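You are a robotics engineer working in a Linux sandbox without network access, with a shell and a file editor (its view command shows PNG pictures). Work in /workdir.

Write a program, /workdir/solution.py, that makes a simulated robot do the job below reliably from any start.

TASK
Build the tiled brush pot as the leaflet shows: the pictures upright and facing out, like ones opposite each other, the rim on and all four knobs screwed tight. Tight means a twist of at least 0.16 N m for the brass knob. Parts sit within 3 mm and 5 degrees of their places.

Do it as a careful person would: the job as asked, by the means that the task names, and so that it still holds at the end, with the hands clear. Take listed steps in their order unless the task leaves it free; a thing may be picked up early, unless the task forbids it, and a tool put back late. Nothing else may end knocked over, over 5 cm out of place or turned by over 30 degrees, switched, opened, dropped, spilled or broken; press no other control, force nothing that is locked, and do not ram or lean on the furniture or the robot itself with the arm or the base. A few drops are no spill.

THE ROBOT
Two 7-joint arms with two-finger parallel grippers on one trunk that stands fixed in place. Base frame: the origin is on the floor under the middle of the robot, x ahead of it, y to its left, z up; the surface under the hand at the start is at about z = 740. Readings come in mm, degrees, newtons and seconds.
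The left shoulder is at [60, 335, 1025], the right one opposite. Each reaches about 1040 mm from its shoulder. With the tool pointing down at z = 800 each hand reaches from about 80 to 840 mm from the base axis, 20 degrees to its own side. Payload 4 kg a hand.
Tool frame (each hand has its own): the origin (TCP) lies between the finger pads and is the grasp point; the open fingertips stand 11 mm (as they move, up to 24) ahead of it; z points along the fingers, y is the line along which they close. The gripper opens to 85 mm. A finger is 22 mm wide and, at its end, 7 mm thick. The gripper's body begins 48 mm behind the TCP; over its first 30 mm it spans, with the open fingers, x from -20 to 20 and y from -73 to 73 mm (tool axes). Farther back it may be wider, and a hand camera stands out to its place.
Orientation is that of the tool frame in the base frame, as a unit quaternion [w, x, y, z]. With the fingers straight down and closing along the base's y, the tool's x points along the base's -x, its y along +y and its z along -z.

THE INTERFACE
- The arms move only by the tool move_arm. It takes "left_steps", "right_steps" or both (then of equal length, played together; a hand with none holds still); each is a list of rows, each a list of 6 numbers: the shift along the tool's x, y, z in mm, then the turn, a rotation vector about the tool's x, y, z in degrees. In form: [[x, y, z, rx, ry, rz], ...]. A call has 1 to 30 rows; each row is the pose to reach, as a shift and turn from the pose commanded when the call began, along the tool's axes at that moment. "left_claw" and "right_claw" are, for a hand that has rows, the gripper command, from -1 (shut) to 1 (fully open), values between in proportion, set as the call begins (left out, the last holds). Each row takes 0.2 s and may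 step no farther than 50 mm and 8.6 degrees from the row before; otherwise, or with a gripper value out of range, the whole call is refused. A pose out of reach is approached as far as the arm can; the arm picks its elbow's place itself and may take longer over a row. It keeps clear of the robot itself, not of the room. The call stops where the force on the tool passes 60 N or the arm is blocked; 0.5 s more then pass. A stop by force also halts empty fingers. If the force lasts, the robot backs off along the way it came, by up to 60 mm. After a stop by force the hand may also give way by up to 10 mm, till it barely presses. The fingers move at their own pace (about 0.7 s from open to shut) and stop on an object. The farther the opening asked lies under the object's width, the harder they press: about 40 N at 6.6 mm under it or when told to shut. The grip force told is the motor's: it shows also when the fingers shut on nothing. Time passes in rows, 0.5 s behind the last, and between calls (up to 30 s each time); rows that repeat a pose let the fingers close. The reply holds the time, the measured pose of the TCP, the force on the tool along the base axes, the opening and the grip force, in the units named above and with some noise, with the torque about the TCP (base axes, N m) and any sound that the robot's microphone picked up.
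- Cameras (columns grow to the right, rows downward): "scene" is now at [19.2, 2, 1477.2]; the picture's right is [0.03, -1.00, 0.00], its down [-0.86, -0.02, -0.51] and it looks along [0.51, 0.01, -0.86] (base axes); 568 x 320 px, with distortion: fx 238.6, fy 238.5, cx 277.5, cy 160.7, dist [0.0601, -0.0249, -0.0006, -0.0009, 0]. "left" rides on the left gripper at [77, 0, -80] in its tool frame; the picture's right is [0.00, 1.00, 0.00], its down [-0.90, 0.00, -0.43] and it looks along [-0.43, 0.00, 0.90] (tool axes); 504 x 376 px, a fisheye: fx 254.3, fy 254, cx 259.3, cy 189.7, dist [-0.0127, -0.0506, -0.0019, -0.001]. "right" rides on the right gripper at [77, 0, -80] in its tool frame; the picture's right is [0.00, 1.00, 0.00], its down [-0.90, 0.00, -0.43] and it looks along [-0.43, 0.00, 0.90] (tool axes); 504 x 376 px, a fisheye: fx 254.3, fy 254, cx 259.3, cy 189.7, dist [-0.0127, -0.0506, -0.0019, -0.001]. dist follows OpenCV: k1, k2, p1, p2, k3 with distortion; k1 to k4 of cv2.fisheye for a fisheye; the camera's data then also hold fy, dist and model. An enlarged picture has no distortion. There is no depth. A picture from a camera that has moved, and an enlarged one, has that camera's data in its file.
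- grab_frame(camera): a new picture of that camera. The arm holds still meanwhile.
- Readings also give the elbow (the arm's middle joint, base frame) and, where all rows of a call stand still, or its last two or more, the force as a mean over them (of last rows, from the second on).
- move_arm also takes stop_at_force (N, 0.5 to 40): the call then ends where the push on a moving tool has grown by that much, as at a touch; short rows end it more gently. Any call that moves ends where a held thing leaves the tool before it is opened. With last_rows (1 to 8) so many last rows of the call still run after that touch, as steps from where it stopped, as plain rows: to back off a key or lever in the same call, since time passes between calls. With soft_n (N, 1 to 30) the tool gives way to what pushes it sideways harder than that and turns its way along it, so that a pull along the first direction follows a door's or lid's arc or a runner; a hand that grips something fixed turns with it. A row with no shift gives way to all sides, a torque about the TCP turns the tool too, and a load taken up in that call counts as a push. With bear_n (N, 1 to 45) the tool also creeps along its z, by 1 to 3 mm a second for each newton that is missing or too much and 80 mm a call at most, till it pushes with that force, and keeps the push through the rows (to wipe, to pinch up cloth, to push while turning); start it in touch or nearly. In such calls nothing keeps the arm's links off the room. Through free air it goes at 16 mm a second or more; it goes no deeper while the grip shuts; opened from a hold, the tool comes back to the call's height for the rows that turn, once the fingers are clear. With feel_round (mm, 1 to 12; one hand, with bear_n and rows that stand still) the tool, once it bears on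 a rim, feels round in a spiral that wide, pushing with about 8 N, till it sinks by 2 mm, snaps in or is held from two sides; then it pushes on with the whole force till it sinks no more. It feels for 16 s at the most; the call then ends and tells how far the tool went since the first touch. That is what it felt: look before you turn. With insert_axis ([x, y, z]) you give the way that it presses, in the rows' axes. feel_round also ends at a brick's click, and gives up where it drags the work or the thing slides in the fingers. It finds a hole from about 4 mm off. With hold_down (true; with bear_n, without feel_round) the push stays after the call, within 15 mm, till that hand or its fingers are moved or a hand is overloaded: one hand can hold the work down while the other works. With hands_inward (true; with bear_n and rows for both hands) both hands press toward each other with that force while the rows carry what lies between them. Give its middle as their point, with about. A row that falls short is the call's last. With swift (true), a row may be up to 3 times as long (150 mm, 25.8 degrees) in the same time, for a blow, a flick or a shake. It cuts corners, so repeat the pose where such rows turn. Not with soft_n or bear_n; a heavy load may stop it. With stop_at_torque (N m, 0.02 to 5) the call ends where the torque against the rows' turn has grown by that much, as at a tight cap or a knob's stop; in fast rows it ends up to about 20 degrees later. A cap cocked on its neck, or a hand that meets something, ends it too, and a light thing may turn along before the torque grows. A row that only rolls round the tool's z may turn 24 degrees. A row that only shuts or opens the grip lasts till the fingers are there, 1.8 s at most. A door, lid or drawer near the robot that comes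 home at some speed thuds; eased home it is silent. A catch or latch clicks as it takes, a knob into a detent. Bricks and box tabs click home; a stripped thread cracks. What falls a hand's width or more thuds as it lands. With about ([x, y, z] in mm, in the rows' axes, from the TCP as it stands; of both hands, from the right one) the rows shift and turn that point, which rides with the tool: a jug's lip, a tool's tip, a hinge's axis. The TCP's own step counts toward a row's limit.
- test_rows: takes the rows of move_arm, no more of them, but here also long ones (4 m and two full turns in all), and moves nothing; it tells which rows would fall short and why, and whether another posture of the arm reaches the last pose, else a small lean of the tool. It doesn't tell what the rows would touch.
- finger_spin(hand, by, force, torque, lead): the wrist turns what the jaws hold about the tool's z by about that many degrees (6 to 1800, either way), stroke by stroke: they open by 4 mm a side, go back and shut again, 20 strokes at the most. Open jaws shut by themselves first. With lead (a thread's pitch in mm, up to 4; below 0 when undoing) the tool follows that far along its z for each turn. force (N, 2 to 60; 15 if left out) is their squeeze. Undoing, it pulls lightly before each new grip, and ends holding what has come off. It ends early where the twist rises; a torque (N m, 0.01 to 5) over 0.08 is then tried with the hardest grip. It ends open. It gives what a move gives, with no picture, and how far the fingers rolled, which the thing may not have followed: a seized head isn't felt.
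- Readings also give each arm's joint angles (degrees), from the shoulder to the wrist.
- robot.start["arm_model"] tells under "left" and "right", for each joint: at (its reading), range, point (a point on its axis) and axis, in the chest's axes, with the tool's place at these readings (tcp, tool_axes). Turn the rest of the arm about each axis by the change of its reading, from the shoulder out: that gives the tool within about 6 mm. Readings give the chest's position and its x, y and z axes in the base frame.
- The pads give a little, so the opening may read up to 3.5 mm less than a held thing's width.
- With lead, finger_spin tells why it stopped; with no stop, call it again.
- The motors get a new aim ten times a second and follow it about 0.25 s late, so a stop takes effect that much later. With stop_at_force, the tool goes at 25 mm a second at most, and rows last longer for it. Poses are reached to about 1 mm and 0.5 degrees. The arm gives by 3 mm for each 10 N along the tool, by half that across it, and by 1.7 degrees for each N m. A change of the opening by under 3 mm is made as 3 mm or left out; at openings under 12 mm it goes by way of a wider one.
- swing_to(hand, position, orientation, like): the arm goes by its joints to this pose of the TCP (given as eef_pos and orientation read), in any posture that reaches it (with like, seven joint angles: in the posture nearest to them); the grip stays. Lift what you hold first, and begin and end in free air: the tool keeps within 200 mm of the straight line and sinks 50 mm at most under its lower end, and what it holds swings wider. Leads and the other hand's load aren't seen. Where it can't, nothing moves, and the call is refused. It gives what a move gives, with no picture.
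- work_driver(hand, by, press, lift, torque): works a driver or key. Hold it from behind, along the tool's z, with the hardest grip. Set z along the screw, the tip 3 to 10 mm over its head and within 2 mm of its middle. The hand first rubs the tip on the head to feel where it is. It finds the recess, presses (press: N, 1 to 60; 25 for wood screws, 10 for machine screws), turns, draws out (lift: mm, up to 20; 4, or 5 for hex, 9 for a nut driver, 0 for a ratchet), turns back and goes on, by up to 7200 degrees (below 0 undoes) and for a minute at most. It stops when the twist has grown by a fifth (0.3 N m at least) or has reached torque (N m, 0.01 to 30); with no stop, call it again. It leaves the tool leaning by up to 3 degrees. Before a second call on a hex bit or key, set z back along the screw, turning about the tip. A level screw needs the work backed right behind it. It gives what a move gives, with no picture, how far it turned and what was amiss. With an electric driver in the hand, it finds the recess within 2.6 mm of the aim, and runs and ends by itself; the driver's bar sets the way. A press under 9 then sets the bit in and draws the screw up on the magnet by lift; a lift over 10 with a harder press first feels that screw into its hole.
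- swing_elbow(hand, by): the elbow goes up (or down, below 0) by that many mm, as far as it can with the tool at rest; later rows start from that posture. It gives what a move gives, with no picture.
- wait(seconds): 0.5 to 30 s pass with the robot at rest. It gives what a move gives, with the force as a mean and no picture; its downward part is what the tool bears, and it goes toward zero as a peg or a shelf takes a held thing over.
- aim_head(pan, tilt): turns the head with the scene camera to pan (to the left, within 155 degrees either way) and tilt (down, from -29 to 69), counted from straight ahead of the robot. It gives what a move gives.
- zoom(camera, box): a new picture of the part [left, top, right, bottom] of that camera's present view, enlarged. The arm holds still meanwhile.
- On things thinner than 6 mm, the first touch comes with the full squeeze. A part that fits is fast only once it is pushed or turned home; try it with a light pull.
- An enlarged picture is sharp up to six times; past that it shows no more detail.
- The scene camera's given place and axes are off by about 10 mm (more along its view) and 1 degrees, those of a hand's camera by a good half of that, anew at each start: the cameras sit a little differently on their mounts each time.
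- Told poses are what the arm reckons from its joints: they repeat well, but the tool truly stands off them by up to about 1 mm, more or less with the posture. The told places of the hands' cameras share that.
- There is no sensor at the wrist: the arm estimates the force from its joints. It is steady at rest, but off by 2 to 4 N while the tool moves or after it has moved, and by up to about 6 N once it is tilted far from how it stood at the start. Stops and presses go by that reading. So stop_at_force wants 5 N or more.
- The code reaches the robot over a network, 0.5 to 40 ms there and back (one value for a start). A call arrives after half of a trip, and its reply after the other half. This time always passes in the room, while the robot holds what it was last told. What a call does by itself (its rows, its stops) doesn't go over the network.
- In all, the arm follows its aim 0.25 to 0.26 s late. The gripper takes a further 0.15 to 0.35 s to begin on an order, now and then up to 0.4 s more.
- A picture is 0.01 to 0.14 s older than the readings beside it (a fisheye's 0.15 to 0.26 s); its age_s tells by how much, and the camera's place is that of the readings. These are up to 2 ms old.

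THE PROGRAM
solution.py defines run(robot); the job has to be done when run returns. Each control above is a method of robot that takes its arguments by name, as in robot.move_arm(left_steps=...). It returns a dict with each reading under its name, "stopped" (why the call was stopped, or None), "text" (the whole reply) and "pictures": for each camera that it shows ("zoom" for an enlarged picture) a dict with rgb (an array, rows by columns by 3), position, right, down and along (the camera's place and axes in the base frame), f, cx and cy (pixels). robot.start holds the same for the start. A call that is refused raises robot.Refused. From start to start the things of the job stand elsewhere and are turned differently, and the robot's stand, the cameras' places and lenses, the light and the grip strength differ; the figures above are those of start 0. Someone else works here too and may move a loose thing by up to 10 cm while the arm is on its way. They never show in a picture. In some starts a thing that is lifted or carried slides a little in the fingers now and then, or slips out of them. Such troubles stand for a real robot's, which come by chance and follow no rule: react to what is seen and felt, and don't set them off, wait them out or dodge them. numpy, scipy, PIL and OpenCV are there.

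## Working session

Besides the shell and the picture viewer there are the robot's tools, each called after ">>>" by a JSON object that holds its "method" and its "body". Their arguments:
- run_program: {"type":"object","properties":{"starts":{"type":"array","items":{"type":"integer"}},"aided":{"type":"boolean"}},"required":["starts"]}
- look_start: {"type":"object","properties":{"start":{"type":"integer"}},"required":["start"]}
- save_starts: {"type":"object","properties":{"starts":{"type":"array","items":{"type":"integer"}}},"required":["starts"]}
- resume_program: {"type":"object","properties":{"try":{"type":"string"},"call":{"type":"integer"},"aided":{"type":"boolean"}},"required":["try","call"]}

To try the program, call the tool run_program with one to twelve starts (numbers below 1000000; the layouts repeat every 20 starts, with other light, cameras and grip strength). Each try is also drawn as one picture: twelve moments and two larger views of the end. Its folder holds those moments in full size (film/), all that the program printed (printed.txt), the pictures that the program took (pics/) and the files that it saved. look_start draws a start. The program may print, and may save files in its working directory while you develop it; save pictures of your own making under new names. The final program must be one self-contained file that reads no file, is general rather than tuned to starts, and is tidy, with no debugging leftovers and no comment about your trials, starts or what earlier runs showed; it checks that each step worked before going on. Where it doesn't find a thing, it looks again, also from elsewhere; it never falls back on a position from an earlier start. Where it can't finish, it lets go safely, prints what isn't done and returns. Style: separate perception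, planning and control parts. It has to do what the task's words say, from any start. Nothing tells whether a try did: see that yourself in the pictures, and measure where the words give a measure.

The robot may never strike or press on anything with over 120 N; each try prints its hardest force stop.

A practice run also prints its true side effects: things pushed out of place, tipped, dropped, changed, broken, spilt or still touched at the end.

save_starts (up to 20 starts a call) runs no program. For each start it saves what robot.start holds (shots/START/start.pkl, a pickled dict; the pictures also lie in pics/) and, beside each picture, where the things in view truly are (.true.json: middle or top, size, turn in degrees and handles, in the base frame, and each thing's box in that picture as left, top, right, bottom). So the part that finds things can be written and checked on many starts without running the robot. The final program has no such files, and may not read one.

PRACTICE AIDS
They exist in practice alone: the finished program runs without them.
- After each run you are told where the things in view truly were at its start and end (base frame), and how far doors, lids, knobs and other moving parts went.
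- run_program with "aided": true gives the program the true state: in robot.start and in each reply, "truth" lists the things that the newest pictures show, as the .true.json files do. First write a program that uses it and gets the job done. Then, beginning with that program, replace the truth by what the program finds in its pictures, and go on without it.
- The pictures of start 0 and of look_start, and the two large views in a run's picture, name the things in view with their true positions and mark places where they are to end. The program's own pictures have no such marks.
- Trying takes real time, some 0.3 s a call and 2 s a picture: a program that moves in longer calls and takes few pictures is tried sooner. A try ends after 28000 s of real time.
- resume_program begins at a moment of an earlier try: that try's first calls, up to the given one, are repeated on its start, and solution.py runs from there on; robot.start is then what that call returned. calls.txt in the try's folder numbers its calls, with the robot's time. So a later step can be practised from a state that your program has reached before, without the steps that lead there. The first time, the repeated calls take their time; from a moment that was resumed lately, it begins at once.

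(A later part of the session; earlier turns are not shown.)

>>> {"method": "run_program", "body": {"starts": [1,2,3,4,8,12], "aided": true}}

```text
start 1: the program ran to its end; ended at 221 s after 196 calls; force stops 0; side effects: none; picture: runs/009_start1/film.png
truly, at the start (base frame, mm): pot base middle [530.0, -121.0, 809.0], turned 20.0 degrees; grooved post middle [329.0, 22.0, 804.0], turned -75.0 degrees; tall fish tile middle [377.0, -300.0, 802.0], turned -102.0 degrees; grooved post middle [389.0, 37.0, 804.0], turned 15.0 degrees; tall flower tile middle [438.0, -313.0, 802.0], turned -102.0 degrees; grooved post middle [449.0, 53.0, 804.0], turned -75.0 degrees; tall fish tile middle [499.0, -326.0, 802.0], turned -102.0 degrees; grooved post middle [509.0, 68.0, 804.0], turned -165.0 degrees; tall flower tile middle [559.0, -339.0, 802.0], turned -102.0 degrees; square rim middle [535.0, 301.0, 746.0], turned -101.0 degrees; brass knob middle [425.0, -436.0, 749.0], turned 41.0 degrees; brass knob middle [530.0, -540.0, 749.0], turned -64.0 degrees; brass knob middle [341.0, -166.0, 749.0], turned -36.0 degrees; brass knob middle [698.0, -419.0, 749.0], turned 7.0 degrees; tile rack middle [468.0, -319.0, 759.0], turned -102.0 degrees; peg stand middle [419.0, 45.0, 757.0], turned -75.0 degrees
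truly, at the end (base frame, mm): pot base middle [530.0, -121.0, 809.0], turned 20.0 degrees; grooved post middle [329.0, 21.0, 804.0], turned -75.0 degrees; tall fish tile middle [377.0, -300.0, 802.0], turned -102.0 degrees; grooved post middle [389.0, 36.0, 804.0], turned 15.0 degrees; tall flower tile middle [437.0, -314.0, 802.0], turned -102.0 degrees; grooved post middle [449.0, 52.0, 804.0], turned -75.0 degrees; tall fish tile middle [499.0, -326.0, 802.0], turned -102.0 degrees; grooved post middle [509.0, 68.0, 804.0], turned -165.0 degrees; tall flower tile middle [559.0, -339.0, 802.0], turned -102.0 degrees; square rim middle [535.0, 300.0, 746.0], turned -101.0 degrees; brass knob middle [425.0, -436.0, 749.0], turned 41.0 degrees; brass knob middle [530.0, -539.0, 749.0], turned -68.0 degrees; brass knob middle [341.0, -166.0, 749.0], turned -36.0 degrees; brass knob middle [698.0, -419.0, 749.0], turned 7.0 degrees; tile rack middle [468.0, -319.0, 759.0], turned -102.0 degrees; unfired yellow dish middle [334.0, 490.0, 750.0], turned -83.0 degrees
grooved post back [-0.1  0.5 44.2] 0
   ! grab_frame 92.5 ['taken']
   ! grab_frame 95.2 ['taken']
gripped grooved post 99.9 [388.6, 37.7, 848.5] [36, 32, -8, 104, 6, 44, 28] 24.1 147
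   ! grab_frame 103.1 ['taken']
back 107.0 [388.4, 37.6, 999.9] [33, 21, -11, 90, 4, 70, 30] 24.1 147
     grooved post gripped [-0.1 -0.4 43.5] 0
     grooved post held [-0.1  0.1 44. ] 0
     grooved post hover [ 0.5  0.2 43.9] 0
     base under grooved post [ 0.5  0.2 43.9] 0
     grooved post back [ 0.3  0.5 43.9] 0
   ! grab_frame 114.5 ['taken']
   ! grab_frame 118.7 ['taken']
gripped square rim 124.0 [488.3, 310.4, 765.1] [-1, 40, -5, 110, 6, 30, 93] 25.2 82
   ! grab_frame 127.2 ['taken']
back 133.1 [489.5, 309.5, 930.4] [-3, 24, -8, 99, 4, 57, 94] 24.8 82
     square rim gripped [  0.3 -47.6  19.3] 0
     square rim held [  0.5 -47.   18.9] 0
     square rim hover [  1.  -47.2  19.4] 0
     base under square rim [  1.  -47.2  19.4] 0
     square rim back [  0.5 -47.5  19.3] 0
   ! grab_frame 143.1 ['taken']
   ! grab_frame 145.8 ['taken']
   ! grab_frame 150.7 ['taken']
gripped tall fish tile 155.2 [377.1, -299.8, 846.6] [-2, 21, -10, 126, 6, 33, 66] 6.8 108
   ! grab_frame 158.4 ['taken']
back 162.7 [377.1, -300.5, 990.8] [-6, 6, -12, 111, 2, 63, 71] 6.8 108
     tall fish tile gripped [-0.2 -0.1 44.6] 0
     tall fish tile held [ 0.4 -0.2 45.1] 0
     tall fish tile hover [ 0.  -0.1 44.6] 0
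     base under tall fish tile [ 0.  -0.1 44.6] 0
     tall fish tile back [ 0.7 -0.2 44.8] 0
   ! grab_frame 170.2 ['taken']
   ! grab_frame 172.8 ['taken']
gripped tall flower tile 177.0 [438.4, -312.6, 845.6] [-6, 27, -10, 116, 7, 38, 68] 6.8 105
   ! grab_frame 180.2 ['taken']
back 184.2 [438.6, -313.4, 990.2] [-9, 14, -14, 102, 4, 65, 72] 6.8 105
     tall flower tile gripped [-0.7 -0.2 43.6] 0
     tall flower tile held [-0.1  0.1 44. ] 0
     tall flower tile hover [-0.6  0.1 44.3] 0
     base under tall flower tile [-0.6  0.1 44.3] 0
     tall flower tile back [-0.4  0.5 44.2] 0
   ! grab_frame 191.6 ['taken']
   ! grab_frame 191.6 ['taken']
   ! grab_frame 199.4 ['taken']
gripped brass knob 204.1 [529.9, -539.7, 765.8] [-11, 48, 22, 92, -23, 44, -60] 21.6 259
   ! grab_frame 207.3 ['taken']
back 213.3 [530.0, -540.6, 930.7] [-8, 35, 27, 83, -16, 66, -65] 21.6 259
     brass knob gripped [ 0.2 -0.2 15.8] 0
     brass knob held [-0.2 -0.5 16.5] 0
     brass knob hover [-0.2 -0.3 16.7] 0
     base under brass knob [-0.2 -0.3 16.7] 0
     brass knob back [ 0.3 -0.1 15.7] 0

start 2: the program ran to its end; ended at 189 s after 171 calls; force stops 0; side effects: none; picture: runs/009_start2/film.png
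truly, at the start (base frame, mm): pot base middle [408.0, 59.0, 809.0], turned -124.0 degrees; grooved post middle [354.0, 230.0, 804.0], turned -94.0 degrees; tall fish tile middle [368.0, -253.0, 802.0], turned -81.0 degrees; grooved post middle [416.0, 226.0, 804.0], turned -4.0 degrees; tall flower tile middle [429.0, -243.0, 802.0], turned -81.0 degrees; grooved post middle [478.0, 222.0, 804.0], turned -94.0 degrees; tall fish tile middle [490.0, -233.0, 802.0], turned -81.0 degrees; grooved post middle [540.0, 218.0, 804.0], turned 176.0 degrees; tall flower tile middle [551.0, -223.0, 802.0], turned -81.0 degrees; square rim middle [662.0, 330.0, 746.0], turned -84.0 degrees; brass knob middle [652.0, -292.0, 749.0], turned -81.0 degrees; brass knob middle [525.0, -77.0, 749.0], turned 78.0 degrees; brass knob middle [651.0, -176.0, 749.0], turned -120.0 degrees; brass knob middle [563.0, -336.0, 749.0], turned 65.0 degrees; peg stand middle [447.0, 224.0, 757.0], turned -94.0 degrees; tile rack middle [459.0, -238.0, 759.0], turned -81.0 degrees
truly, at the end (base frame, mm): pot base middle [408.0, 59.0, 809.0], turned -124.0 degrees; grooved post middle [354.0, 230.0, 804.0], turned -94.0 degrees; tall fish tile middle [368.0, -254.0, 802.0], turned -81.0 degrees; grooved post middle [415.0, 226.0, 804.0], turned -4.0 degrees; tall flower tile middle [429.0, -243.0, 802.0], turned -81.0 degrees; grooved post middle [478.0, 222.0, 804.0], turned -94.0 degrees; tall fish tile middle [490.0, -233.0, 802.0], turned -81.0 degrees; grooved post middle [540.0, 218.0, 804.0], turned 176.0 degrees; tall flower tile middle [551.0, -223.0, 802.0], turned -81.0 degrees; square rim middle [663.0, 330.0, 746.0], turned -84.0 degrees; brass knob middle [652.0, -292.0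, 749.0], turned -81.0 degrees; brass knob middle [525.0, -77.0, 749.0], turned 78.0 degrees; brass knob middle [651.0, -176.0, 749.0], turned -120.0 degrees; brass knob middle [563.0, -336.0, 749.0], turned 65.0 degrees; tile rack middle [460.0, -238.0, 759.0], turned -81.0 degrees; unfired yellow dish middle [334.0, 590.0, 750.0], turned -83.0 degrees
0
     grooved post hover [ 0.6  0.3 43. ] 0
     base under grooved post [ 0.6  0.3 43. ] 0
     grooved post back [ 0.8  0.1 43.2] 0
   ! grab_frame 89.1 ['taken']
   ! grab_frame 91.7 ['taken']
gripped grooved post 96.5 [416.3, 225.9, 848.0] [151, -40, 117, 119, 47, 51, 33] 24.0 103
   ! grab_frame 99.8 ['taken']
back 103.6 [415.6, 226.1, 1000.5] [138, -28, 100, 104, 29, 73, 48] 24.0 103
     grooved post gripped [-0.1 -0.6 43. ] 0
     grooved post held [-0.2 -0.3 43.9] 0
     grooved post hover [-0.4  0.1 43.3] 0
     base under grooved post [-0.4  0.1 43.3] 0
     grooved post back [ 0.1 -0.5 43.5] 0
   ! grab_frame 111.2 ['taken']
   ! grab_frame 114.7 ['taken']
gripped square rim 119.9 [614.9, 324.6, 764.9] [151, -63, 126, 84, 55, 61, 47] 24.8 97
   ! grab_frame 123.1 ['taken']
back 128.6 [614.1, 326.7, 930.6] [149, -51, 118, 75, 44, 79, 55] 24.8 97
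     square rim gripped [ -0.3 -47.4  19. ] 0
     square rim held [  0.7 -47.8  19.3] 0
     square rim hover [  0.  -47.4  19.3] 0
     base under square rim [  0.  -47.4  19.3] 0
     square rim back [  0.7 -47.   25.7] 1
   ! grab_frame 139.0 ['taken']
   ! grab_frame 142.1 ['taken']
   ! grab_frame 147.0 ['taken']
gripped tall fish tile 151.5 [367.8, -252.5, 846.2] [156, -26, 134, 128, 32, 37, 55] 6.8 96
   ! grab_frame 154.7 ['taken']
   ! move_arm 157.3 ['right hand out of reach, approached as far as the arm can: row 7 (row 7: joint 1 at its end (1 is at the shoulder); short by 29.0 mm and 1.0 degrees)']
back 159.7 [368.0, -253.1, 989.3] [131, -47, 72, 114, 44, 86, 29] 6.8 96
     tall fish tile gripped [-0.5 -0.  44.2] 0
     tall fish tile held [-0.  -0.5 44.5] 0
     tall fish tile hover [-0.3  0.  44.6] 0
     base under tall fish tile [-0.3  0.  44.6] 0
     tall fish tile back [-0.9 -0.1 44.3] 0
   ! grab_frame 167.3 ['taken']
   ! grab_frame 170.0 ['taken']
gripped tall flower tile 174.1 [429.0, -243.2, 846.2] [143, -59, 95, 117, 64, 73, 24] 6.8 95
   ! grab_frame 177.3 ['taken']
   ! move_arm 179.4 ['right hand out of reach, approached as far as the arm can: row 7 (row 7: joint 1 at its end (1 is at the shoulder); short by 32.0 mm and 0.0 degrees)']
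back 181.6 [428.6, -243.4, 989.3] [138, -49, 80, 104, 48, 87, 34] 6.8 95
     tall flower tile gripped [ 0.3  0.1 44.2] 0
     tall flower tile held [ 0.1  0.5 44. ] 0
     tall flower tile hover [-0.  -0.3 44.4] 0
     base under tall flower tile [-0.  -0.3 44.4] 0
     tall flower tile back [ 0.3  0.3 44.3] 0
   ! grab_frame 189.2 ['taken']

start 3: the program ran to its end; ended at 194 s after 171 calls; force stops 0; side effects: none; picture: runs/009_start3/film.png
truly, at the start (base frame, mm): pot base middle [454.0, 84.0, 809.0], turned -89.0 degrees; grooved post middle [447.0, 227.0, 804.0], turned -94.0 degrees; tall fish tile middle [487.0, -241.0, 802.0], turned -86.0 degrees; grooved post middle [509.0, 222.0, 804.0], turned -4.0 degrees; tall flower tile middle [548.0, -236.0, 802.0], turned -86.0 degrees; grooved post middle [571.0, 218.0, 804.0], turned -94.0 degrees; tall fish tile middle [610.0, -231.0, 802.0], turned -86.0 degrees; grooved post middle [633.0, 213.0, 804.0], turned 176.0 degrees; tall flower tile middle [672.0, -226.0, 802.0], turned -86.0 degrees; square rim middle [663.0, 32.0, 746.0], turned 169.0 degrees; brass knob middle [790.0, -244.0, 749.0], turned -178.0 degrees; brass knob middle [421.0, -14.0, 749.0], turned -52.0 degrees; brass knob middle [706.0, -332.0, 749.0], turned -102.0 degrees; brass knob middle [578.0, -104.0, 749.0], turned 175.0 degrees; peg stand middle [540.0, 220.0, 757.0], turned -94.0 degrees; tile rack middle [579.0, -234.0, 759.0], turned -86.0 degrees
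truly, at the end (base frame, mm): pot base middle [454.0, 84.0, 809.0], turned -89.0 degrees; grooved post middle [447.0, 228.0, 804.0], turned -94.0 degrees; tall fish tile middle [487.0, -240.0, 802.0], turned -86.0 degrees; grooved post middle [509.0, 223.0, 804.0], turned -4.0 degrees; tall flower tile middle [549.0, -237.0, 802.0], turned -86.0 degrees; grooved post middle [571.0, 218.0, 804.0], turned -94.0 degrees; tall fish tile middle [611.0, -231.0, 802.0], turned -86.0 degrees; grooved post middle [633.0, 213.0, 804.0], turned 176.0 degrees; tall flower tile middle [672.0, -227.0, 802.0], turned -86.0 degrees; square rim middle [663.0, 33.0, 746.0], turned 169.0 degrees; brass knob middle [790.0, -244.0, 749.0], turned -178.0 degrees; brass knob middle [421.0, -14.0, 749.0], turned -52.0 degrees; brass knob middle [706.0, -332.0, 749.0], turned -102.0 degrees; brass knob middle [578.0, -104.0, 749.0], turned 175.0 degrees; tile rack middle [580.0, -234.0, 759.0], turned -86.0 degrees; unfired yellow dish middle [434.0, 590.0, 750.0], turned -83.0 degrees
[41, 32, -2, 84, -5, 56, -143] 85.2 326
   ! grab_frame 68.6 ['taken']
   ! grab_frame 72.7 ['taken']
gripped grooved post 77.0 [446.9, 226.5, 848.5] [31, 29, 22, 112, -16, 42, 94] 24.0 102
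   ! grab_frame 80.3 ['taken']
back 83.9 [447.6, 226.6, 1000.0] [34, 16, 26, 98, -7, 67, 87] 24.0 101
     grooved post gripped [-0.5 -0.2 43.5] 0
     grooved post held [-0.5 -0.7 44.5] 0
     grooved post hover [-0.3 -0.4 43.9] 0
     base under grooved post [-0.3 -0.4 43.9] 0
     grooved post back [-0.4 -0.1 44. ] 1
   ! grab_frame 91.5 ['taken']
   ! grab_frame 94.3 ['taken']
gripped grooved post 99.0 [508.8, 222.6, 848.0] [29, 35, 23, 100, -18, 48, 96] 24.0 100
   ! grab_frame 102.4 ['taken']
back 106.4 [508.5, 222.2, 999.9] [32, 24, 28, 87, -11, 71, 91] 24.0 101
     grooved post gripped [-0.5 -0.2 43. ] 0
     grooved post held [-0.9 -0.3 43.2] 0
     grooved post hover [-1.  -0.3 43.5] 0
     base under grooved post [-1.  -0.3 43.5] 0
     grooved post back [-0.8 -0.1 43.9] 1
   ! grab_frame 114.0 ['taken']
   ! grab_frame 117.6 ['taken']
gripped square rim 123.0 [617.0, 41.2, 764.6] [36, 60, 20, 63, -20, 60, 85] 24.8 107
   ! grab_frame 126.3 ['taken']
back 130.7 [616.1, 40.6, 930.5] [36, 50, 22, 52, -17, 80, 83] 24.8 107
     square rim gripped [ -0.7 -47.7  18.5] 0
     square rim held [ -0.6 -47.6  18.5] 0
     square rim hover [ -0.2 -47.2  18.2] 1
     base under square rim [ -0.2 -47.2  18.2] 1
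     square rim back [ -0.5 -47.7  18.5] 0
   ! grab_frame 142.0 ['taken']
   ! grab_frame 145.2 ['taken']
   ! grab_frame 150.2 ['taken']
gripped tall fish tile 154.5 [486.6, -241.1, 846.2] [9, 32, -4, 105, 4, 44, 79] 7.1 99
   ! grab_frame 157.8 ['taken']
back 163.0 [488.0, -240.4, 990.8] [7, 21, -7, 92, 3, 68, 80] 6.8 99
     tall fish tile gripped [ 0.4  0.4 44.2] 0
     tall fish tile held [ 0.5  0.3 44.2] 0
     tall fish tile hover [ 1.   0.7 44.3] 1
     base under tall fish tile [ 1.   0.7 44.3] 1
     tall fish tile back [ 0.6  0.2 44.8] 0
   ! grab_frame 170.8 ['taken']
   ! grab_frame 173.6 ['taken']
gripped tall flower tile 178.1 [548.3, -235.8, 845.9] [8, 38, -4, 93, 3, 50, 80] 6.8 97
   ! grab_frame 181.4 ['taken']
back 186.6 [547.5, -236.3, 991.2] [8, 28, -4, 80, 2, 72, 81] 6.8 98
     tall flower tile gripped [-0.3  0.5 43.9] 0
     tall flower tile held [-0.   0.6 44.2] 0
     tall flower tile hover [-0.2 -0.4 43.8] 0
     base under tall flower tile [-0.2 -0.4 43.8] 0
     tall flower tile back [-0.5  0.5 44.2] 0
   ! grab_frame 194.4 ['taken']

start 4: the program ran to its end; ended at 193 s after 171 calls; force stops 0; side effects: none; picture: runs/009_start4/film.png
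truly, at the start (base frame, mm): pot base middle [596.0, -17.0, 809.0], turned 25.0 degrees; grooved post middle [411.0, 151.0, 804.0], turned -87.0 degrees; tall fish tile middle [483.0, -269.0, 802.0], turned -102.0 degrees; grooved post middle [473.0, 154.0, 804.0], turned 3.0 degrees; tall flower tile middle [544.0, -282.0, 802.0], turned -102.0 degrees; grooved post middle [535.0, 157.0, 804.0], turned -87.0 degrees; tall fish tile middle [605.0, -294.0, 802.0], turned -102.0 degrees; grooved post middle [597.0, 160.0, 804.0], turned -177.0 degrees; tall flower tile middle [665.0, -307.0, 802.0], turned -102.0 degrees; square rim middle [633.0, 305.0, 746.0], turned -45.0 degrees; brass knob middle [634.0, -165.0, 749.0], turned 100.0 degrees; brass knob middle [392.0, -415.0, 749.0], turned 88.0 degrees; brass knob middle [467.0, -94.0, 749.0], turned 163.0 degrees; brass knob middle [747.0, -349.0, 749.0], turned 53.0 degrees; peg stand middle [504.0, 156.0, 757.0], turned -87.0 degrees; tile rack middle [574.0, -288.0, 759.0], turned -102.0 degrees
truly, at the end (base frame, mm): pot base middle [596.0, -17.0, 809.0], turned 25.0 degrees; grooved post middle [412.0, 151.0, 804.0], turned -87.0 degrees; tall fish tile middle [484.0, -269.0, 802.0], turned -102.0 degrees; grooved post middle [473.0, 153.0, 804.0], turned 3.0 degrees; tall flower tile middle [544.0, -280.0, 802.0], turned -102.0 degrees; grooved post middle [535.0, 157.0, 804.0], turned -87.0 degrees; tall fish tile middle [604.0, -294.0, 802.0], turned -102.0 degrees; grooved post middle [597.0, 160.0, 804.0], turned -177.0 degrees; tall flower tile middle [665.0, -307.0, 802.0], turned -102.0 degrees; square rim middle [633.0, 305.0, 746.0], turned -45.0 degrees; brass knob middle [634.0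, -165.0, 749.0], turned 100.0 degrees; brass knob middle [392.0, -415.0, 749.0], turned 88.0 degrees; brass knob middle [467.0, -94.0, 749.0], turned 163.0 degrees; brass knob middle [747.0, -349.0, 749.0], turned 53.0 degrees; tile rack middle [574.0, -288.0, 759.0], turned -102.0 degrees; unfired yellow dish middle [434.0, 540.0, 750.0], turned -83.0 degrees
, 72, -5, 62, -143] 85.3 326
   ! grab_frame 68.8 ['taken']
   ! grab_frame 73.1 ['taken']
gripped grooved post 77.6 [410.7, 151.7, 848.4] [21, 28, -8, 113, 6, 40, 54] 24.1 121
   ! grab_frame 80.8 ['taken']
back 85.1 [409.7, 150.7, 999.5] [19, 15, -10, 98, 2, 67, 57] 24.1 121
     grooved post gripped [ 0.8 -0.  43.4] 0
     grooved post held [ 1.1  0.4 43.7] 0
     grooved post hover [ 0.4  0.2 43.8] 0
     base under grooved post [ 0.4  0.2 43.8] 0
     grooved post back [ 0.7 -0.3 43.5] 0
   ! grab_frame 92.6 ['taken']
   ! grab_frame 95.3 ['taken']
gripped grooved post 99.5 [473.0, 154.4, 848.9] [18, 33, -7, 102, 6, 46, 59] 24.1 117
   ! grab_frame 102.7 ['taken']
back 106.6 [472.5, 154.1, 999.8] [17, 22, -8, 88, 3, 70, 61] 24.1 117
     grooved post gripped [ 0.7 -0.1 43.9] 0
     grooved post held [ 0.5 -0.5 44.6] 0
     grooved post hover [ 0.7 -0.3 47.6] 0
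     base under grooved post [ 0.7 -0.3 47.6] 0
     grooved post back [ 1.1 -0.3 47.8] 0
   ! grab_frame 114.5 ['taken']
   ! grab_frame 118.6 ['taken']
gripped square rim 123.4 [600.2, 338.6, 765.6] [-12, 51, -18, 86, 20, 46, 121] 24.8 45
   ! grab_frame 126.6 ['taken']
back 132.2 [600.2, 338.6, 930.2] [-13, 38, -22, 76, 15, 68, 125] 24.8 45
     square rim gripped [  0.6 -46.9  19.6] 0
     square rim held [  0.1 -47.5  19. ] 0
     square rim hover [  0.6 -47.3  20.1] 0
     base under square rim [  0.6 -47.3  20.1] 0
     square rim back [ -0.1 -47.6  19.4] 0
   ! grab_frame 142.5 ['taken']
   ! grab_frame 145.2 ['taken']
   ! grab_frame 150.2 ['taken']
gripped tall fish tile 154.3 [483.1, -269.0, 845.7] [-2, 32, -14, 106, 11, 43, 60] 6.8 111
   ! grab_frame 157.6 ['taken']
back 162.3 [483.2, -269.4, 989.6] [-5, 20, -18, 93, 6, 67, 64] 6.8 111
     tall fish tile gripped [-0.1 -0.  43.7] 0
     tall fish tile held [ 0.2  0.1 43.7] 0
     tall fish tile hover [-0.7  0.1 43.9] 0
     base under tall fish tile [-0.7  0.1 43.9] 0
     tall fish tile back [-0.7 -0.  44.6] 0
   ! grab_frame 170.0 ['taken']
   ! grab_frame 172.7 ['taken']
gripped tall flower tile 177.1 [544.1, -282.8, 846.3] [-4, 38, -15, 94, 12, 50, 62] 6.8 108
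   ! grab_frame 180.3 ['taken']
back 185.1 [545.1, -281.9, 991.1] [-5, 28, -17, 81, 9, 72, 65] 6.8 108
     tall flower tile gripped [ 0.9 -0.2 44.3] 0
     tall flower tile held [ 1.4  0.2 43.9] 0
     tall flower tile hover [ 1.1 -0.1 44.7] 0
     base under tall flower tile [ 1.1 -0.1 44.7] 0
     tall flower tile back [ 0.9 -0.4 44.1] 0
   ! grab_frame 192.6 ['taken']

start 8: the program ran to its end; ended at 220 s after 196 calls; force stops 0; side effects: none; picture: runs/009_start8/film.png
truly, at the start (base frame, mm): pot base middle [635.0, -57.0, 809.0], turned -52.0 degrees; grooved post middle [445.0, 117.0, 804.0], turned -95.0 degrees; tall fish tile middle [535.0, -254.0, 802.0], turned -87.0 degrees; grooved post middle [507.0, 111.0, 804.0], turned -5.0 degrees; tall flower tile middle [596.0, -251.0, 802.0], turned -87.0 degrees; grooved post middle [569.0, 106.0, 804.0], turned -95.0 degrees; tall fish tile middle [658.0, -248.0, 802.0], turned -87.0 degrees; grooved post middle [631.0, 100.0, 804.0], turned 175.0 degrees; tall flower tile middle [720.0, -244.0, 802.0], turned -87.0 degrees; square rim middle [523.0, 261.0, 746.0], turned 57.0 degrees; brass knob middle [504.0, -39.0, 749.0], turned -128.0 degrees; brass knob middle [428.0, -225.0, 749.0], turned 21.0 degrees; brass knob middle [439.0, -297.0, 749.0], turned 82.0 degrees; brass knob middle [449.0, -444.0, 749.0], turned 85.0 degrees; peg stand middle [538.0, 109.0, 757.0], turned -95.0 degrees; tile rack middle [627.0, -249.0, 759.0], turned -87.0 degrees
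truly, at the end (base frame, mm): pot base middle [635.0, -57.0, 809.0], turned -52.0 degrees; grooved post middle [445.0, 116.0, 804.0], turned -95.0 degrees; tall fish tile middle [534.0, -254.0, 802.0], turned -87.0 degrees; grooved post middle [506.0, 111.0, 804.0], turned -6.0 degrees; tall flower tile middle [596.0, -251.0, 802.0], turned -87.0 degrees; grooved post middle [568.0, 106.0, 804.0], turned -95.0 degrees; tall fish tile middle [658.0, -248.0, 802.0], turned -87.0 degrees; grooved post middle [630.0, 100.0, 804.0], turned 175.0 degrees; tall flower tile middle [720.0, -244.0, 802.0], turned -87.0 degrees; square rim middle [523.0, 261.0, 746.0], turned 57.0 degrees; brass knob middle [504.0, -39.0, 749.0], turned -128.0 degrees; brass knob middle [428.0, -225.0, 749.0], turned 21.0 degrees; brass knob middle [439.0, -297.0, 749.0], turned 82.0 degrees; brass knob middle [448.0, -443.0, 749.0], turned 85.0 degrees; unfired yellow dish middle [434.0, 540.0, 750.0], turned -83.0 degrees; tile rack middle [627.0, -249.0, 759.0], turned -87.0 degrees
ved post back [ 0.1 -0.5 43.7] 0
   ! grab_frame 92.6 ['taken']
   ! grab_frame 95.3 ['taken']
gripped grooved post 99.9 [507.3, 111.2, 848.9] [8, 41, -29, 92, 24, 53, 49] 24.0 112
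   ! grab_frame 103.2 ['taken']
back 107.1 [507.6, 111.9, 999.3] [7, 32, -33, 78, 17, 76, 56] 24.0 111
     grooved post gripped [ 0.2  0.4 43.9] 0
     grooved post held [ 0.2  0.6 44.1] 1
     grooved post hover [-0.3  0.4 44.2] 0
     base under grooved post [-0.3  0.4 44.2] 0
     grooved post back [-0.1  0.5 44.3] 0
   ! grab_frame 114.6 ['taken']
   ! grab_frame 117.8 ['taken']
gripped square rim 123.0 [483.0, 287.3, 765.7] [-14, 44, -29, 110, 36, 35, 84] 24.8 64
   ! grab_frame 126.3 ['taken']
back 131.8 [484.9, 287.8, 929.1] [-23, 29, -42, 99, 22, 60, 97] 24.8 63
     square rim gripped [  0.5 -47.8  19.9] 0
     square rim held [  0.5 -46.9  19.6] 0
     square rim hover [  0.3 -47.1  19.7] 0
     base under square rim [  0.3 -47.1  19.7] 0
     square rim back [  0.1 -46.8  20.2] 0
   ! grab_frame 141.7 ['taken']
   ! grab_frame 144.8 ['taken']
   ! grab_frame 149.7 ['taken']
gripped tall fish tile 154.0 [535.0, -253.9, 846.4] [-1, 37, -15, 96, 13, 49, 73] 6.8 97
   ! grab_frame 157.3 ['taken']
back 161.6 [534.9, -253.8, 990.2] [-3, 27, -19, 83, 9, 71, 76] 6.8 97
     tall fish tile gripped [ 0.2 -0.2 44.4] 0
     tall fish tile held [-0.   0.4 44.4] 1
     tall fish tile hover [-0.  -0.4 44.5] 0
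     base under tall fish tile [-0.  -0.4 44.5] 0
     tall fish tile back [-0.1 -0.1 44.2] 0
   ! grab_frame 169.2 ['taken']
   ! grab_frame 171.8 ['taken']
gripped tall flower tile 176.2 [596.2, -251.4, 846.9] [-1, 44, -16, 82, 13, 56, 75] 6.8 96
   ! grab_frame 179.4 ['taken']
back 183.3 [596.5, -251.1, 990.5] [-1, 36, -18, 68, 11, 78, 77] 6.8 96
     tall flower tile gripped [ 0.4 -0.4 44.9] 0
     tall flower tile held [ 0.5  0.1 45.2] 0
     tall flower tile hover [ 0.7 -0.4 45. ] 0
     base under tall flower tile [ 0.7 -0.4 45. ] 0
     tall flower tile back [ 0.4 -0.4 45.5] 0
   ! grab_frame 190.8 ['taken']
   ! grab_frame 190.8 ['taken']
   ! grab_frame 198.5 ['taken']
gripped brass knob 203.3 [449.0, -444.0, 765.1] [-5, 39, 16, 115, -21, 29, -51] 21.6 252
   ! grab_frame 206.5 ['taken']
back 212.4 [449.3, -444.4, 930.5] [2, 21, 24, 104, -10, 57, -60] 21.6 251
     brass knob gripped [-0.1 -0.  15.1] 0
     brass knob held [-0.8  0.4 16. ] 1
     brass knob hover [-0.4  0.2 15.6] 0
     base under brass knob [-0.4  0.2 15.6] 0
     brass knob back [-0.4  0.2 15.5] 0

start 12: the program ran to its end; ended at 233 s after 192 calls; force stops 0; side effects: pot knob3 on the floor; picture: runs/009_start12/film.png
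truly, at the start (base frame, mm): pot base middle [640.0, -83.0, 809.0], turned -171.0 degrees; grooved post middle [475.0, 191.0, 804.0], turned -119.0 degrees; tall fish tile middle [512.0, -334.0, 802.0], turned -75.0 degrees; grooved post middle [529.0, 162.0, 804.0], turned -29.0 degrees; tall flower tile middle [572.0, -318.0, 802.0], turned -75.0 degrees; grooved post middle [583.0, 132.0, 804.0], turned -119.0 degrees; tall fish tile middle [632.0, -302.0, 802.0], turned -75.0 degrees; grooved post middle [638.0, 102.0, 804.0], turned 151.0 degrees; tall flower tile middle [692.0, -286.0, 802.0], turned -75.0 degrees; square rim middle [614.0, 354.0, 746.0], turned 99.0 degrees; brass knob middle [531.0, -199.0, 749.0], turned -78.0 degrees; brass knob middle [392.0, -219.0, 749.0], turned -55.0 degrees; brass knob middle [505.0, -7.0, 749.0], turned -156.0 degrees; brass knob middle [504.0, -506.0, 749.0], turned 135.0 degrees; peg stand middle [556.0, 147.0, 757.0], turned -119.0 degrees; tile rack middle [602.0, -310.0, 759.0], turned -75.0 degrees
truly, at the end (base frame, mm): pot base middle [640.0, -83.0, 809.0], turned -171.0 degrees; grooved post middle [473.0, 189.0, 804.0], turned -119.0 degrees; tall fish tile middle [513.0, -335.0, 802.0], turned -75.0 degrees; grooved post middle [527.0, 160.0, 804.0], turned -30.0 degrees; tall flower tile middle [571.0, -318.0, 802.0], turned -75.0 degrees; grooved post middle [583.0, 131.0, 804.0], turned -118.0 degrees; tall fish tile middle [632.0, -302.0, 802.0], turned -75.0 degrees; grooved post middle [637.0, 102.0, 804.0], turned 152.0 degrees; tall flower tile middle [692.0, -286.0, 802.0], turned -75.0 degrees; square rim middle [621.0, 417.0, 746.0], turned 102.0 degrees; brass knob middle [531.0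, -199.0, 749.0], turned -78.0 degrees; brass knob middle [392.0, -219.0, 749.0], turned -55.0 degrees; brass knob middle [505.0, -7.0, 749.0], turned -156.0 degrees; brass knob middle [258.0, -793.0, 11.0], turned 43.0 degrees; tile rack middle [602.0, -310.0, 759.0], turned -75.0 degrees; unfired yellow dish middle [434.0, 540.0, 750.0], turned -83.0 degrees
0.0] [10, 29, -16, 78, 8, 74, 94] 24.3 81
     grooved post gripped [ 1.9  0.4 43.7] 0
     grooved post held [ 2.2  0.8 43.7] 0
     grooved post back [ 2.2  0.1 44. ] 0
   ! grab_frame 111.0 ['taken']
   ! grab_frame 115.0 ['taken']
gripped square rim 120.1 [571.6, 346.9, 776.2] [-4, 46, -3, 93, 3, 41, 80] 0.0 98
   ! move_arm 121.1 ['stopped in row 3 (left hand): the held thing left the tool; the commanded pose is now the measured one']
   ! grab_frame 123.0 ['taken']
back 129.1 [567.0, 346.6, 928.8] [-5, 33, -5, 84, 3, 63, 81] 0.0 98
     square rim gripped [-61.2 -55.4  30.6] 0
     square rim held [-60.9 -54.4 184.1] 0
     square rim hover [-460.5  -84.   185.4] 0
     base under square rim [-460.5  -84.   185.4] 0
     square rim back [-61.  -53.8 182.8] 0
   ! grab_frame 139.4 ['taken']
   ! grab_frame 148.4 ['taken']
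   ! grab_frame 158.6 ['taken']
gripped tall fish tile 163.2 [512.0, -333.9, 845.8] [-16, 36, -24, 101, 19, 47, 89] 6.7 75
   ! grab_frame 166.5 ['taken']
back 171.4 [511.8, -334.2, 990.4] [-19, 25, -28, 88, 12, 70, 95] 6.7 75
     tall fish tile gripped [ 0.  -0.  43.8] 0
     tall fish tile held [-0.9 -0.1 43.7] 1
     tall fish tile hover [-0.3  0.1 44.3] 0
     base under tall fish tile [-0.3  0.1 44.3] 0
     tall fish tile back [-0.8 -0.1 44.4] 0
   ! grab_frame 179.2 ['taken']
   ! grab_frame 182.0 ['taken']
gripped tall flower tile 186.3 [571.9, -318.1, 846.1] [-14, 42, -25, 89, 20, 54, 87] 6.7 77
   ! grab_frame 189.7 ['taken']
back 194.2 [573.2, -318.2, 990.5] [-14, 33, -28, 76, 16, 75, 92] 6.7 77
     tall flower tile gripped [ 0.1  0.1 44.1] 0
     tall flower tile held [ 0.  -0.  44.4] 0
     tall flower tile hover [-0.  -0.5 44.1] 0
     base under tall flower tile [-0.  -0.5 44.1] 0
     tall flower tile back [-0.5 -0.4 44.5] 0
   ! grab_frame 202.0 ['taken']
   ! grab_frame 202.0 ['taken']
   ! grab_frame 210.4 ['taken']
gripped brass knob 215.3 [504.1, -505.4, 764.7] [-14, 44, 12, 100, -14, 37, -41] 20.8 234
   ! move_arm 218.2 ['heard: thud', 'stopped in row 5 (right hand): the held thing left the tool; the commanded pose is now the measured one']
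   ! grab_frame 218.2 ['taken']
   ! move_arm 221.4 ['heard: thud, thud']
back 224.7 [504.6, -506.7, 930.4] [-12, 29, 16, 91, -9, 61, -45] 0.0 234
     brass knob gripped [ 0.6  0.3 14.7] 0
     brass knob held [-305.6   34.5  181.1] 0
     brass knob hover [ 76.8  86.  180.6] 0
     base under brass knob [ 76.8  86.  180.6] 0
     brass knob back [-290.5 -103.8  181.9] 0
```

```bash
cd /workdir; ls -la --time-style=full-iso runs/*/shots.pkl | tail -6; for d in runs/009* runs/01[0-4]*; do echo $d; grep -E '!|MOVED|skip|^     ' $d/printed.txt | cut -c1-200 | awk '{printf "%s;", $0} END {print ""}' | sed 's/  */ /g; s/grooved //g; s/tall //g; s/square //g' ; done
```

```text
-rw-r--r-- 1 agent agent 22090531 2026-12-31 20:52:15.214376905 +0000 runs/009_start1/shots.pkl
-rw-r--r-- 1 agent agent 16904026 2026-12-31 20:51:53.454376110 +0000 runs/009_start12/shots.pkl
-rw-r--r-- 1 agent agent 14999016 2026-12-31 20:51:31.862375321 +0000 runs/009_start2/shots.pkl
-rw-r--r-- 1 agent agent 17369297 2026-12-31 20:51:28.914375213 +0000 runs/009_start3/shots.pkl
-rw-r--r-- 1 agent agent 17592604 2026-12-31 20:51:42.730375718 +0000 runs/009_start4/shots.pkl
-rw-r--r-- 1 agent agent 19297700 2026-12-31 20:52:02.314376434 +0000 runs/009_start8/shots.pkl
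runs/009_start1
 ! grab_frame 11.5 ['taken']; ! grab_frame 44.6 ['taken']; ! grab_frame 68.4 ['taken']; ! grab_frame 73.2 ['taken']; ! grab_frame 80.8 ['taken']; post gripped [-0.6 0.1 43.3] 0; post held [-0.1 0.8 43.5] 1; post hover [-0.5 0.5 43.7] 0; base under post [-0.5 0.5 43.7] 0; post back [-0.1 0.5 44.2] 0; ! grab_frame 92.5 ['taken']; ! grab_frame 95.2 ['taken']; ! grab_frame 103.1 ['taken']; post gripped [-0.1 -0.4 43.5] 0; post held [-0.1 0.1 44. ] 0; post hover [ 0.5 0.2 43.9] 0; base under post [ 0.5 0.2 43.9] 0; post back [ 0.3 0.5 43.9] 0; ! grab_frame 114.5 ['taken']; ! grab_frame 118.7 ['taken']; ! grab_frame 127.2 ['taken']; rim gripped [ 0.3 -47.6 19.3] 0; rim held [ 0.5 -47. 18.9] 0; rim hover [ 1. -47.2 19.4] 0; base under rim [ 1. -47.2 19.4] 0; rim back [ 0.5 -47.5 19.3] 0; ! grab_frame 143.1 ['taken']; ! grab_frame 145.8 ['taken']; ! grab_frame 150.7 ['taken']; ! grab_frame 158.4 ['taken']; fish tile gripped [-0.2 -0.1 44.6] 0; fish tile held [ 0.4 -0.2 45.1] 0; fish tile hover [ 0. -0.1 44.6] 0; base under fish tile [ 0. -0.1 44.6] 0; fish tile back [ 0.7 -0.2 44.8] 0; ! grab_frame 170.2 ['taken']; ! grab_frame 172.8 ['taken']; ! grab_frame 180.2 ['taken']; flower tile gripped [-0.7 -0.2 43.6] 0; flower tile held [-0.1 0.1 44. ] 0; flower tile hover [-0.6 0.1 44.3] 0; base under flower tile [-0.6 0.1 44.3] 0; flower tile back [-0.4 0.5 44.2] 0; ! grab_frame 191.6 ['taken']; ! grab_frame 191.6 ['taken']; ! grab_frame 199.4 ['taken']; ! grab_frame 207.3 ['taken']; brass knob gripped [ 0.2 -0.2 15.8] 0; brass knob held [-0.2 -0.5 16.5] 0; brass knob hover [-0.2 -0.3 16.7] 0; base under brass knob [-0.2 -0.3 16.7] 0; brass knob back [ 0.3 -0.1 15.7] 0;
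runs/009_start12
 ! grab_frame 11.5 ['taken']; ! grab_frame 45.7 ['taken']; ! grab_frame 70.0 ['taken']; ! grab_frame 74.4 ['taken']; ! grab_frame 82.3 ['taken']; post gripped [ 1.2 0.1 43. ] 0; post held [ 1.3 0.1 43.6] 1; post back [ 1.4 0.3 43.4] 1; ! grab_frame 91.4 ['taken']; ! grab_frame 94.2 ['taken']; ! grab_frame 102.1 ['taken']; post gripped [ 1.9 0.4 43.7] 0; post held [ 2.2 0.8 43.7] 0; post back [ 2.2 0.1 44. ] 0; ! grab_frame 111.0 ['taken']; ! grab_frame 115.0 ['taken']; ! move_arm 121.1 ['stopped in row 3 (left hand): the held thing left the tool; the commanded pose is now the measured one']; ! grab_frame 123.0 ['taken']; rim gripped [-61.2 -55.4 30.6] 0; rim held [-60.9 -54.4 184.1] 0; rim hover [-460.5 -84. 185.4] 0; base under rim [-460.5 -84. 185.4] 0; rim back [-61. -53.8 182.8] 0; ! grab_frame 139.4 ['taken']; ! grab_frame 148.4 ['taken']; ! grab_frame 158.6 ['taken']; ! grab_frame 166.5 ['taken']; fish tile gripped [ 0. -0. 43.8] 0; fish tile held [-0.9 -0.1 43.7] 1; fish tile hover [-0.3 0.1 44.3] 0; base under fish tile [-0.3 0.1 44.3] 0; fish tile back [-0.8 -0.1 44.4] 0; ! grab_frame 179.2 ['taken']; ! grab_frame 182.0 ['taken']; ! grab_frame 189.7 ['taken']; flower tile gripped [ 0.1 0.1 44.1] 0; flower tile held [ 0. -0. 44.4] 0; flower tile hover [-0. -0.5 44.1] 0; base under flower tile [-0. -0.5 44.1] 0; flower tile back [-0.5 -0.4 44.5] 0; ! grab_frame 202.0 ['taken']; ! grab_frame 202.0 ['taken']; ! grab_frame 210.4 ['taken']; ! move_arm 218.2 ['heard: thud', 'stopped in row 5 (right hand): the held thing left the tool; the commanded pose is now the measured one']; ! grab_frame 218.2 ['taken']; ! move_arm 221.4 ['heard: thud, thud']; brass knob gripped [ 0.6 0.3 14.7] 0; brass knob held [-305.6 34.5 181.1] 0; brass knob hover [ 76.8 86.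 180.6] 0; base under brass knob [ 76.8 86. 180.6] 0; brass knob back [-290.5 -103.8 181.9] 0;
runs/009_start2
 ! move_arm 8.7 ['left hand out of reach, approached as far as the arm can: row 6 (row 6: joint 1 at its end (1 is at the shoulder); short by 24.0 mm and 2.0 degrees)']; ! grab_frame 10.8 ['taken']; ! grab_frame 43.3 ['taken']; ! grab_frame 66.3 ['taken']; ! grab_frame 70.1 ['taken']; ! grab_frame 77.8 ['taken']; post gripped [ 0.6 -0.3 42.3] 0; post held [ 1. -0.3 42.5] 0; post hover [ 0.6 0.3 43. ] 0; base under post [ 0.6 0.3 43. ] 0; post back [ 0.8 0.1 43.2] 0; ! grab_frame 89.1 ['taken']; ! grab_frame 91.7 ['taken']; ! grab_frame 99.8 ['taken']; post gripped [-0.1 -0.6 43. ] 0; post held [-0.2 -0.3 43.9] 0; post hover [-0.4 0.1 43.3] 0; base under post [-0.4 0.1 43.3] 0; post back [ 0.1 -0.5 43.5] 0; ! grab_frame 111.2 ['taken']; ! grab_frame 114.7 ['taken']; ! grab_frame 123.1 ['taken']; rim gripped [ -0.3 -47.4 19. ] 0; rim held [ 0.7 -47.8 19.3] 0; rim hover [ 0. -47.4 19.3] 0; base under rim [ 0. -47.4 19.3] 0; rim back [ 0.7 -47. 25.7] 1; ! grab_frame 139.0 ['taken']; ! grab_frame 142.1 ['taken']; ! grab_frame 147.0 ['taken']; ! grab_frame 154.7 ['taken']; ! move_arm 157.3 ['right hand out of reach, approached as far as the arm can: row 7 (row 7: joint 1 at its end (1 is at the shoulder); short by 29.0 mm and 1.0 degrees)']; fish tile gripped [-0.5 -0. 44.2] 0; fish tile held [-0. -0.5 44.5] 0; fish tile hover [-0.3 0. 44.6] 0; base under fish tile [-0.3 0. 44.6] 0; fish tile back [-0.9 -0.1 44.3] 0; ! grab_frame 167.3 ['taken']; ! grab_frame 170.0 ['taken']; ! grab_frame 177.3 ['taken']; ! move_arm 179.4 ['right hand out of reach, approached as far as the arm can: row 7 (row 7: joint 1 at its end (1 is at the shoulder); short by 32.0 mm and 0.0 degrees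)']; flower tile gripped [ 0.3 0.1 44.2] 0; flower tile held [ 0.1 0.5 44. ] 0; flower tile hover [-0. -0.3 44.4] 0; base under flower tile [-0. -0.3 44.4] 0; flower tile back [ 0.3 0.3 44.3] 0; ! grab_frame 189.2 ['taken'];
runs/009_start3
 ! grab_frame 11.5 ['taken']; ! grab_frame 44.9 ['taken']; ! grab_frame 68.6 ['taken']; ! grab_frame 72.7 ['taken']; ! grab_frame 80.3 ['taken']; post gripped [-0.5 -0.2 43.5] 0; post held [-0.5 -0.7 44.5] 0; post hover [-0.3 -0.4 43.9] 0; base under post [-0.3 -0.4 43.9] 0; post back [-0.4 -0.1 44. ] 1; ! grab_frame 91.5 ['taken']; ! grab_frame 94.3 ['taken']; ! grab_frame 102.4 ['taken']; post gripped [-0.5 -0.2 43. ] 0; post held [-0.9 -0.3 43.2] 0; post hover [-1. -0.3 43.5] 0; base under post [-1. -0.3 43.5] 0; post back [-0.8 -0.1 43.9] 1; ! grab_frame 114.0 ['taken']; ! grab_frame 117.6 ['taken']; ! grab_frame 126.3 ['taken']; rim gripped [ -0.7 -47.7 18.5] 0; rim held [ -0.6 -47.6 18.5] 0; rim hover [ -0.2 -47.2 18.2] 1; base under rim [ -0.2 -47.2 18.2] 1; rim back [ -0.5 -47.7 18.5] 0; ! grab_frame 142.0 ['taken']; ! grab_frame 145.2 ['taken']; ! grab_frame 150.2 ['taken']; ! grab_frame 157.8 ['taken']; fish tile gripped [ 0.4 0.4 44.2] 0; fish tile held [ 0.5 0.3 44.2] 0; fish tile hover [ 1. 0.7 44.3] 1; base under fish tile [ 1. 0.7 44.3] 1; fish tile back [ 0.6 0.2 44.8] 0; ! grab_frame 170.8 ['taken']; ! grab_frame 173.6 ['taken']; ! grab_frame 181.4 ['taken']; flower tile gripped [-0.3 0.5 43.9] 0; flower tile held [-0. 0.6 44.2] 0; flower tile hover [-0.2 -0.4 43.8] 0; base under flower tile [-0.2 -0.4 43.8] 0; flower tile back [-0.5 0.5 44.2] 0; ! grab_frame 194.4 ['taken'];
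runs/009_start4
 ! grab_frame 11.1 ['taken']; ! grab_frame 44.7 ['taken']; ! grab_frame 68.8 ['taken']; ! grab_frame 73.1 ['taken']; ! grab_frame 80.8 ['taken']; post gripped [ 0.8 -0. 43.4] 0; post held [ 1.1 0.4 43.7] 0; post hover [ 0.4 0.2 43.8] 0; base under post [ 0.4 0.2 43.8] 0; post back [ 0.7 -0.3 43.5] 0; ! grab_frame 92.6 ['taken']; ! grab_frame 95.3 ['taken']; ! grab_frame 102.7 ['taken']; post gripped [ 0.7 -0.1 43.9] 0; post held [ 0.5 -0.5 44.6] 0; post hover [ 0.7 -0.3 47.6] 0; base under post [ 0.7 -0.3 47.6] 0; post back [ 1.1 -0.3 47.8] 0; ! grab_frame 114.5 ['taken']; ! grab_frame 118.6 ['taken']; ! grab_frame 126.6 ['taken']; rim gripped [ 0.6 -46.9 19.6] 0; rim held [ 0.1 -47.5 19. ] 0; rim hover [ 0.6 -47.3 20.1] 0; base under rim [ 0.6 -47.3 20.1] 0; rim back [ -0.1 -47.6 19.4] 0; ! grab_frame 142.5 ['taken']; ! grab_frame 145.2 ['taken']; ! grab_frame 150.2 ['taken']; ! grab_frame 157.6 ['taken']; fish tile gripped [-0.1 -0. 43.7] 0; fish tile held [ 0.2 0.1 43.7] 0; fish tile hover [-0.7 0.1 43.9] 0; base under fish tile [-0.7 0.1 43.9] 0; fish tile back [-0.7 -0. 44.6] 0; ! grab_frame 170.0 ['taken']; ! grab_frame 172.7 ['taken']; ! grab_frame 180.3 ['taken']; flower tile gripped [ 0.9 -0.2 44.3] 0; flower tile held [ 1.4 0.2 43.9] 0; flower tile hover [ 1.1 -0.1 44.7] 0; base under flower tile [ 1.1 -0.1 44.7] 0; flower tile back [ 0.9 -0.4 44.1] 0; ! grab_frame 192.6 ['taken'];
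runs/009_start8
 ! grab_frame 11.4 ['taken']; ! grab_frame 44.7 ['taken']; ! grab_frame 68.5 ['taken']; ! grab_frame 72.9 ['taken']; ! grab_frame 80.6 ['taken']; post gripped [ 0.1 0.1 43.3] 0; post held [-0.4 -0.4 43.3] 1; post hover [ 0.6 0. 43.5] 0; base under post [ 0.6 0. 43.5] 0; post back [ 0.1 -0.5 43.7] 0; ! grab_frame 92.6 ['taken']; ! grab_frame 95.3 ['taken']; ! grab_frame 103.2 ['taken']; post gripped [ 0.2 0.4 43.9] 0; post held [ 0.2 0.6 44.1] 1; post hover [-0.3 0.4 44.2] 0; base under post [-0.3 0.4 44.2] 0; post back [-0.1 0.5 44.3] 0; ! grab_frame 114.6 ['taken']; ! grab_frame 117.8 ['taken']; ! grab_frame 126.3 ['taken']; rim gripped [ 0.5 -47.8 19.9] 0; rim held [ 0.5 -46.9 19.6] 0; rim hover [ 0.3 -47.1 19.7] 0; base under rim [ 0.3 -47.1 19.7] 0; rim back [ 0.1 -46.8 20.2] 0; ! grab_frame 141.7 ['taken']; ! grab_frame 144.8 ['taken']; ! grab_frame 149.7 ['taken']; ! grab_frame 157.3 ['taken']; fish tile gripped [ 0.2 -0.2 44.4] 0; fish tile held [-0. 0.4 44.4] 1; fish tile hover [-0. -0.4 44.5] 0; base under fish tile [-0. -0.4 44.5] 0; fish tile back [-0.1 -0.1 44.2] 0; ! grab_frame 169.2 ['taken']; ! grab_frame 171.8 ['taken']; ! grab_frame 179.4 ['taken']; flower tile gripped [ 0.4 -0.4 44.9] 0; flower tile held [ 0.5 0.1 45.2] 0; flower tile hover [ 0.7 -0.4 45. ] 0; base under flower tile [ 0.7 -0.4 45. ] 0; flower tile back [ 0.4 -0.4 45.5] 0; ! grab_frame 190.8 ['taken']; ! grab_frame 190.8 ['taken']; ! grab_frame 198.5 ['taken']; ! grab_frame 206.5 ['taken']; brass knob gripped [-0.1 -0. 15.1] 0; brass knob held [-0.8 0.4 16. ] 1; brass knob hover [-0.4 0.2 15.6] 0; base under brass knob [-0.4 0.2 15.6] 0; brass knob back [-0.4 0.2 15.5] 0;
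runs/01[0-4]*
grep: runs/01[0-4]*/printed.txt: No such file or directory
```

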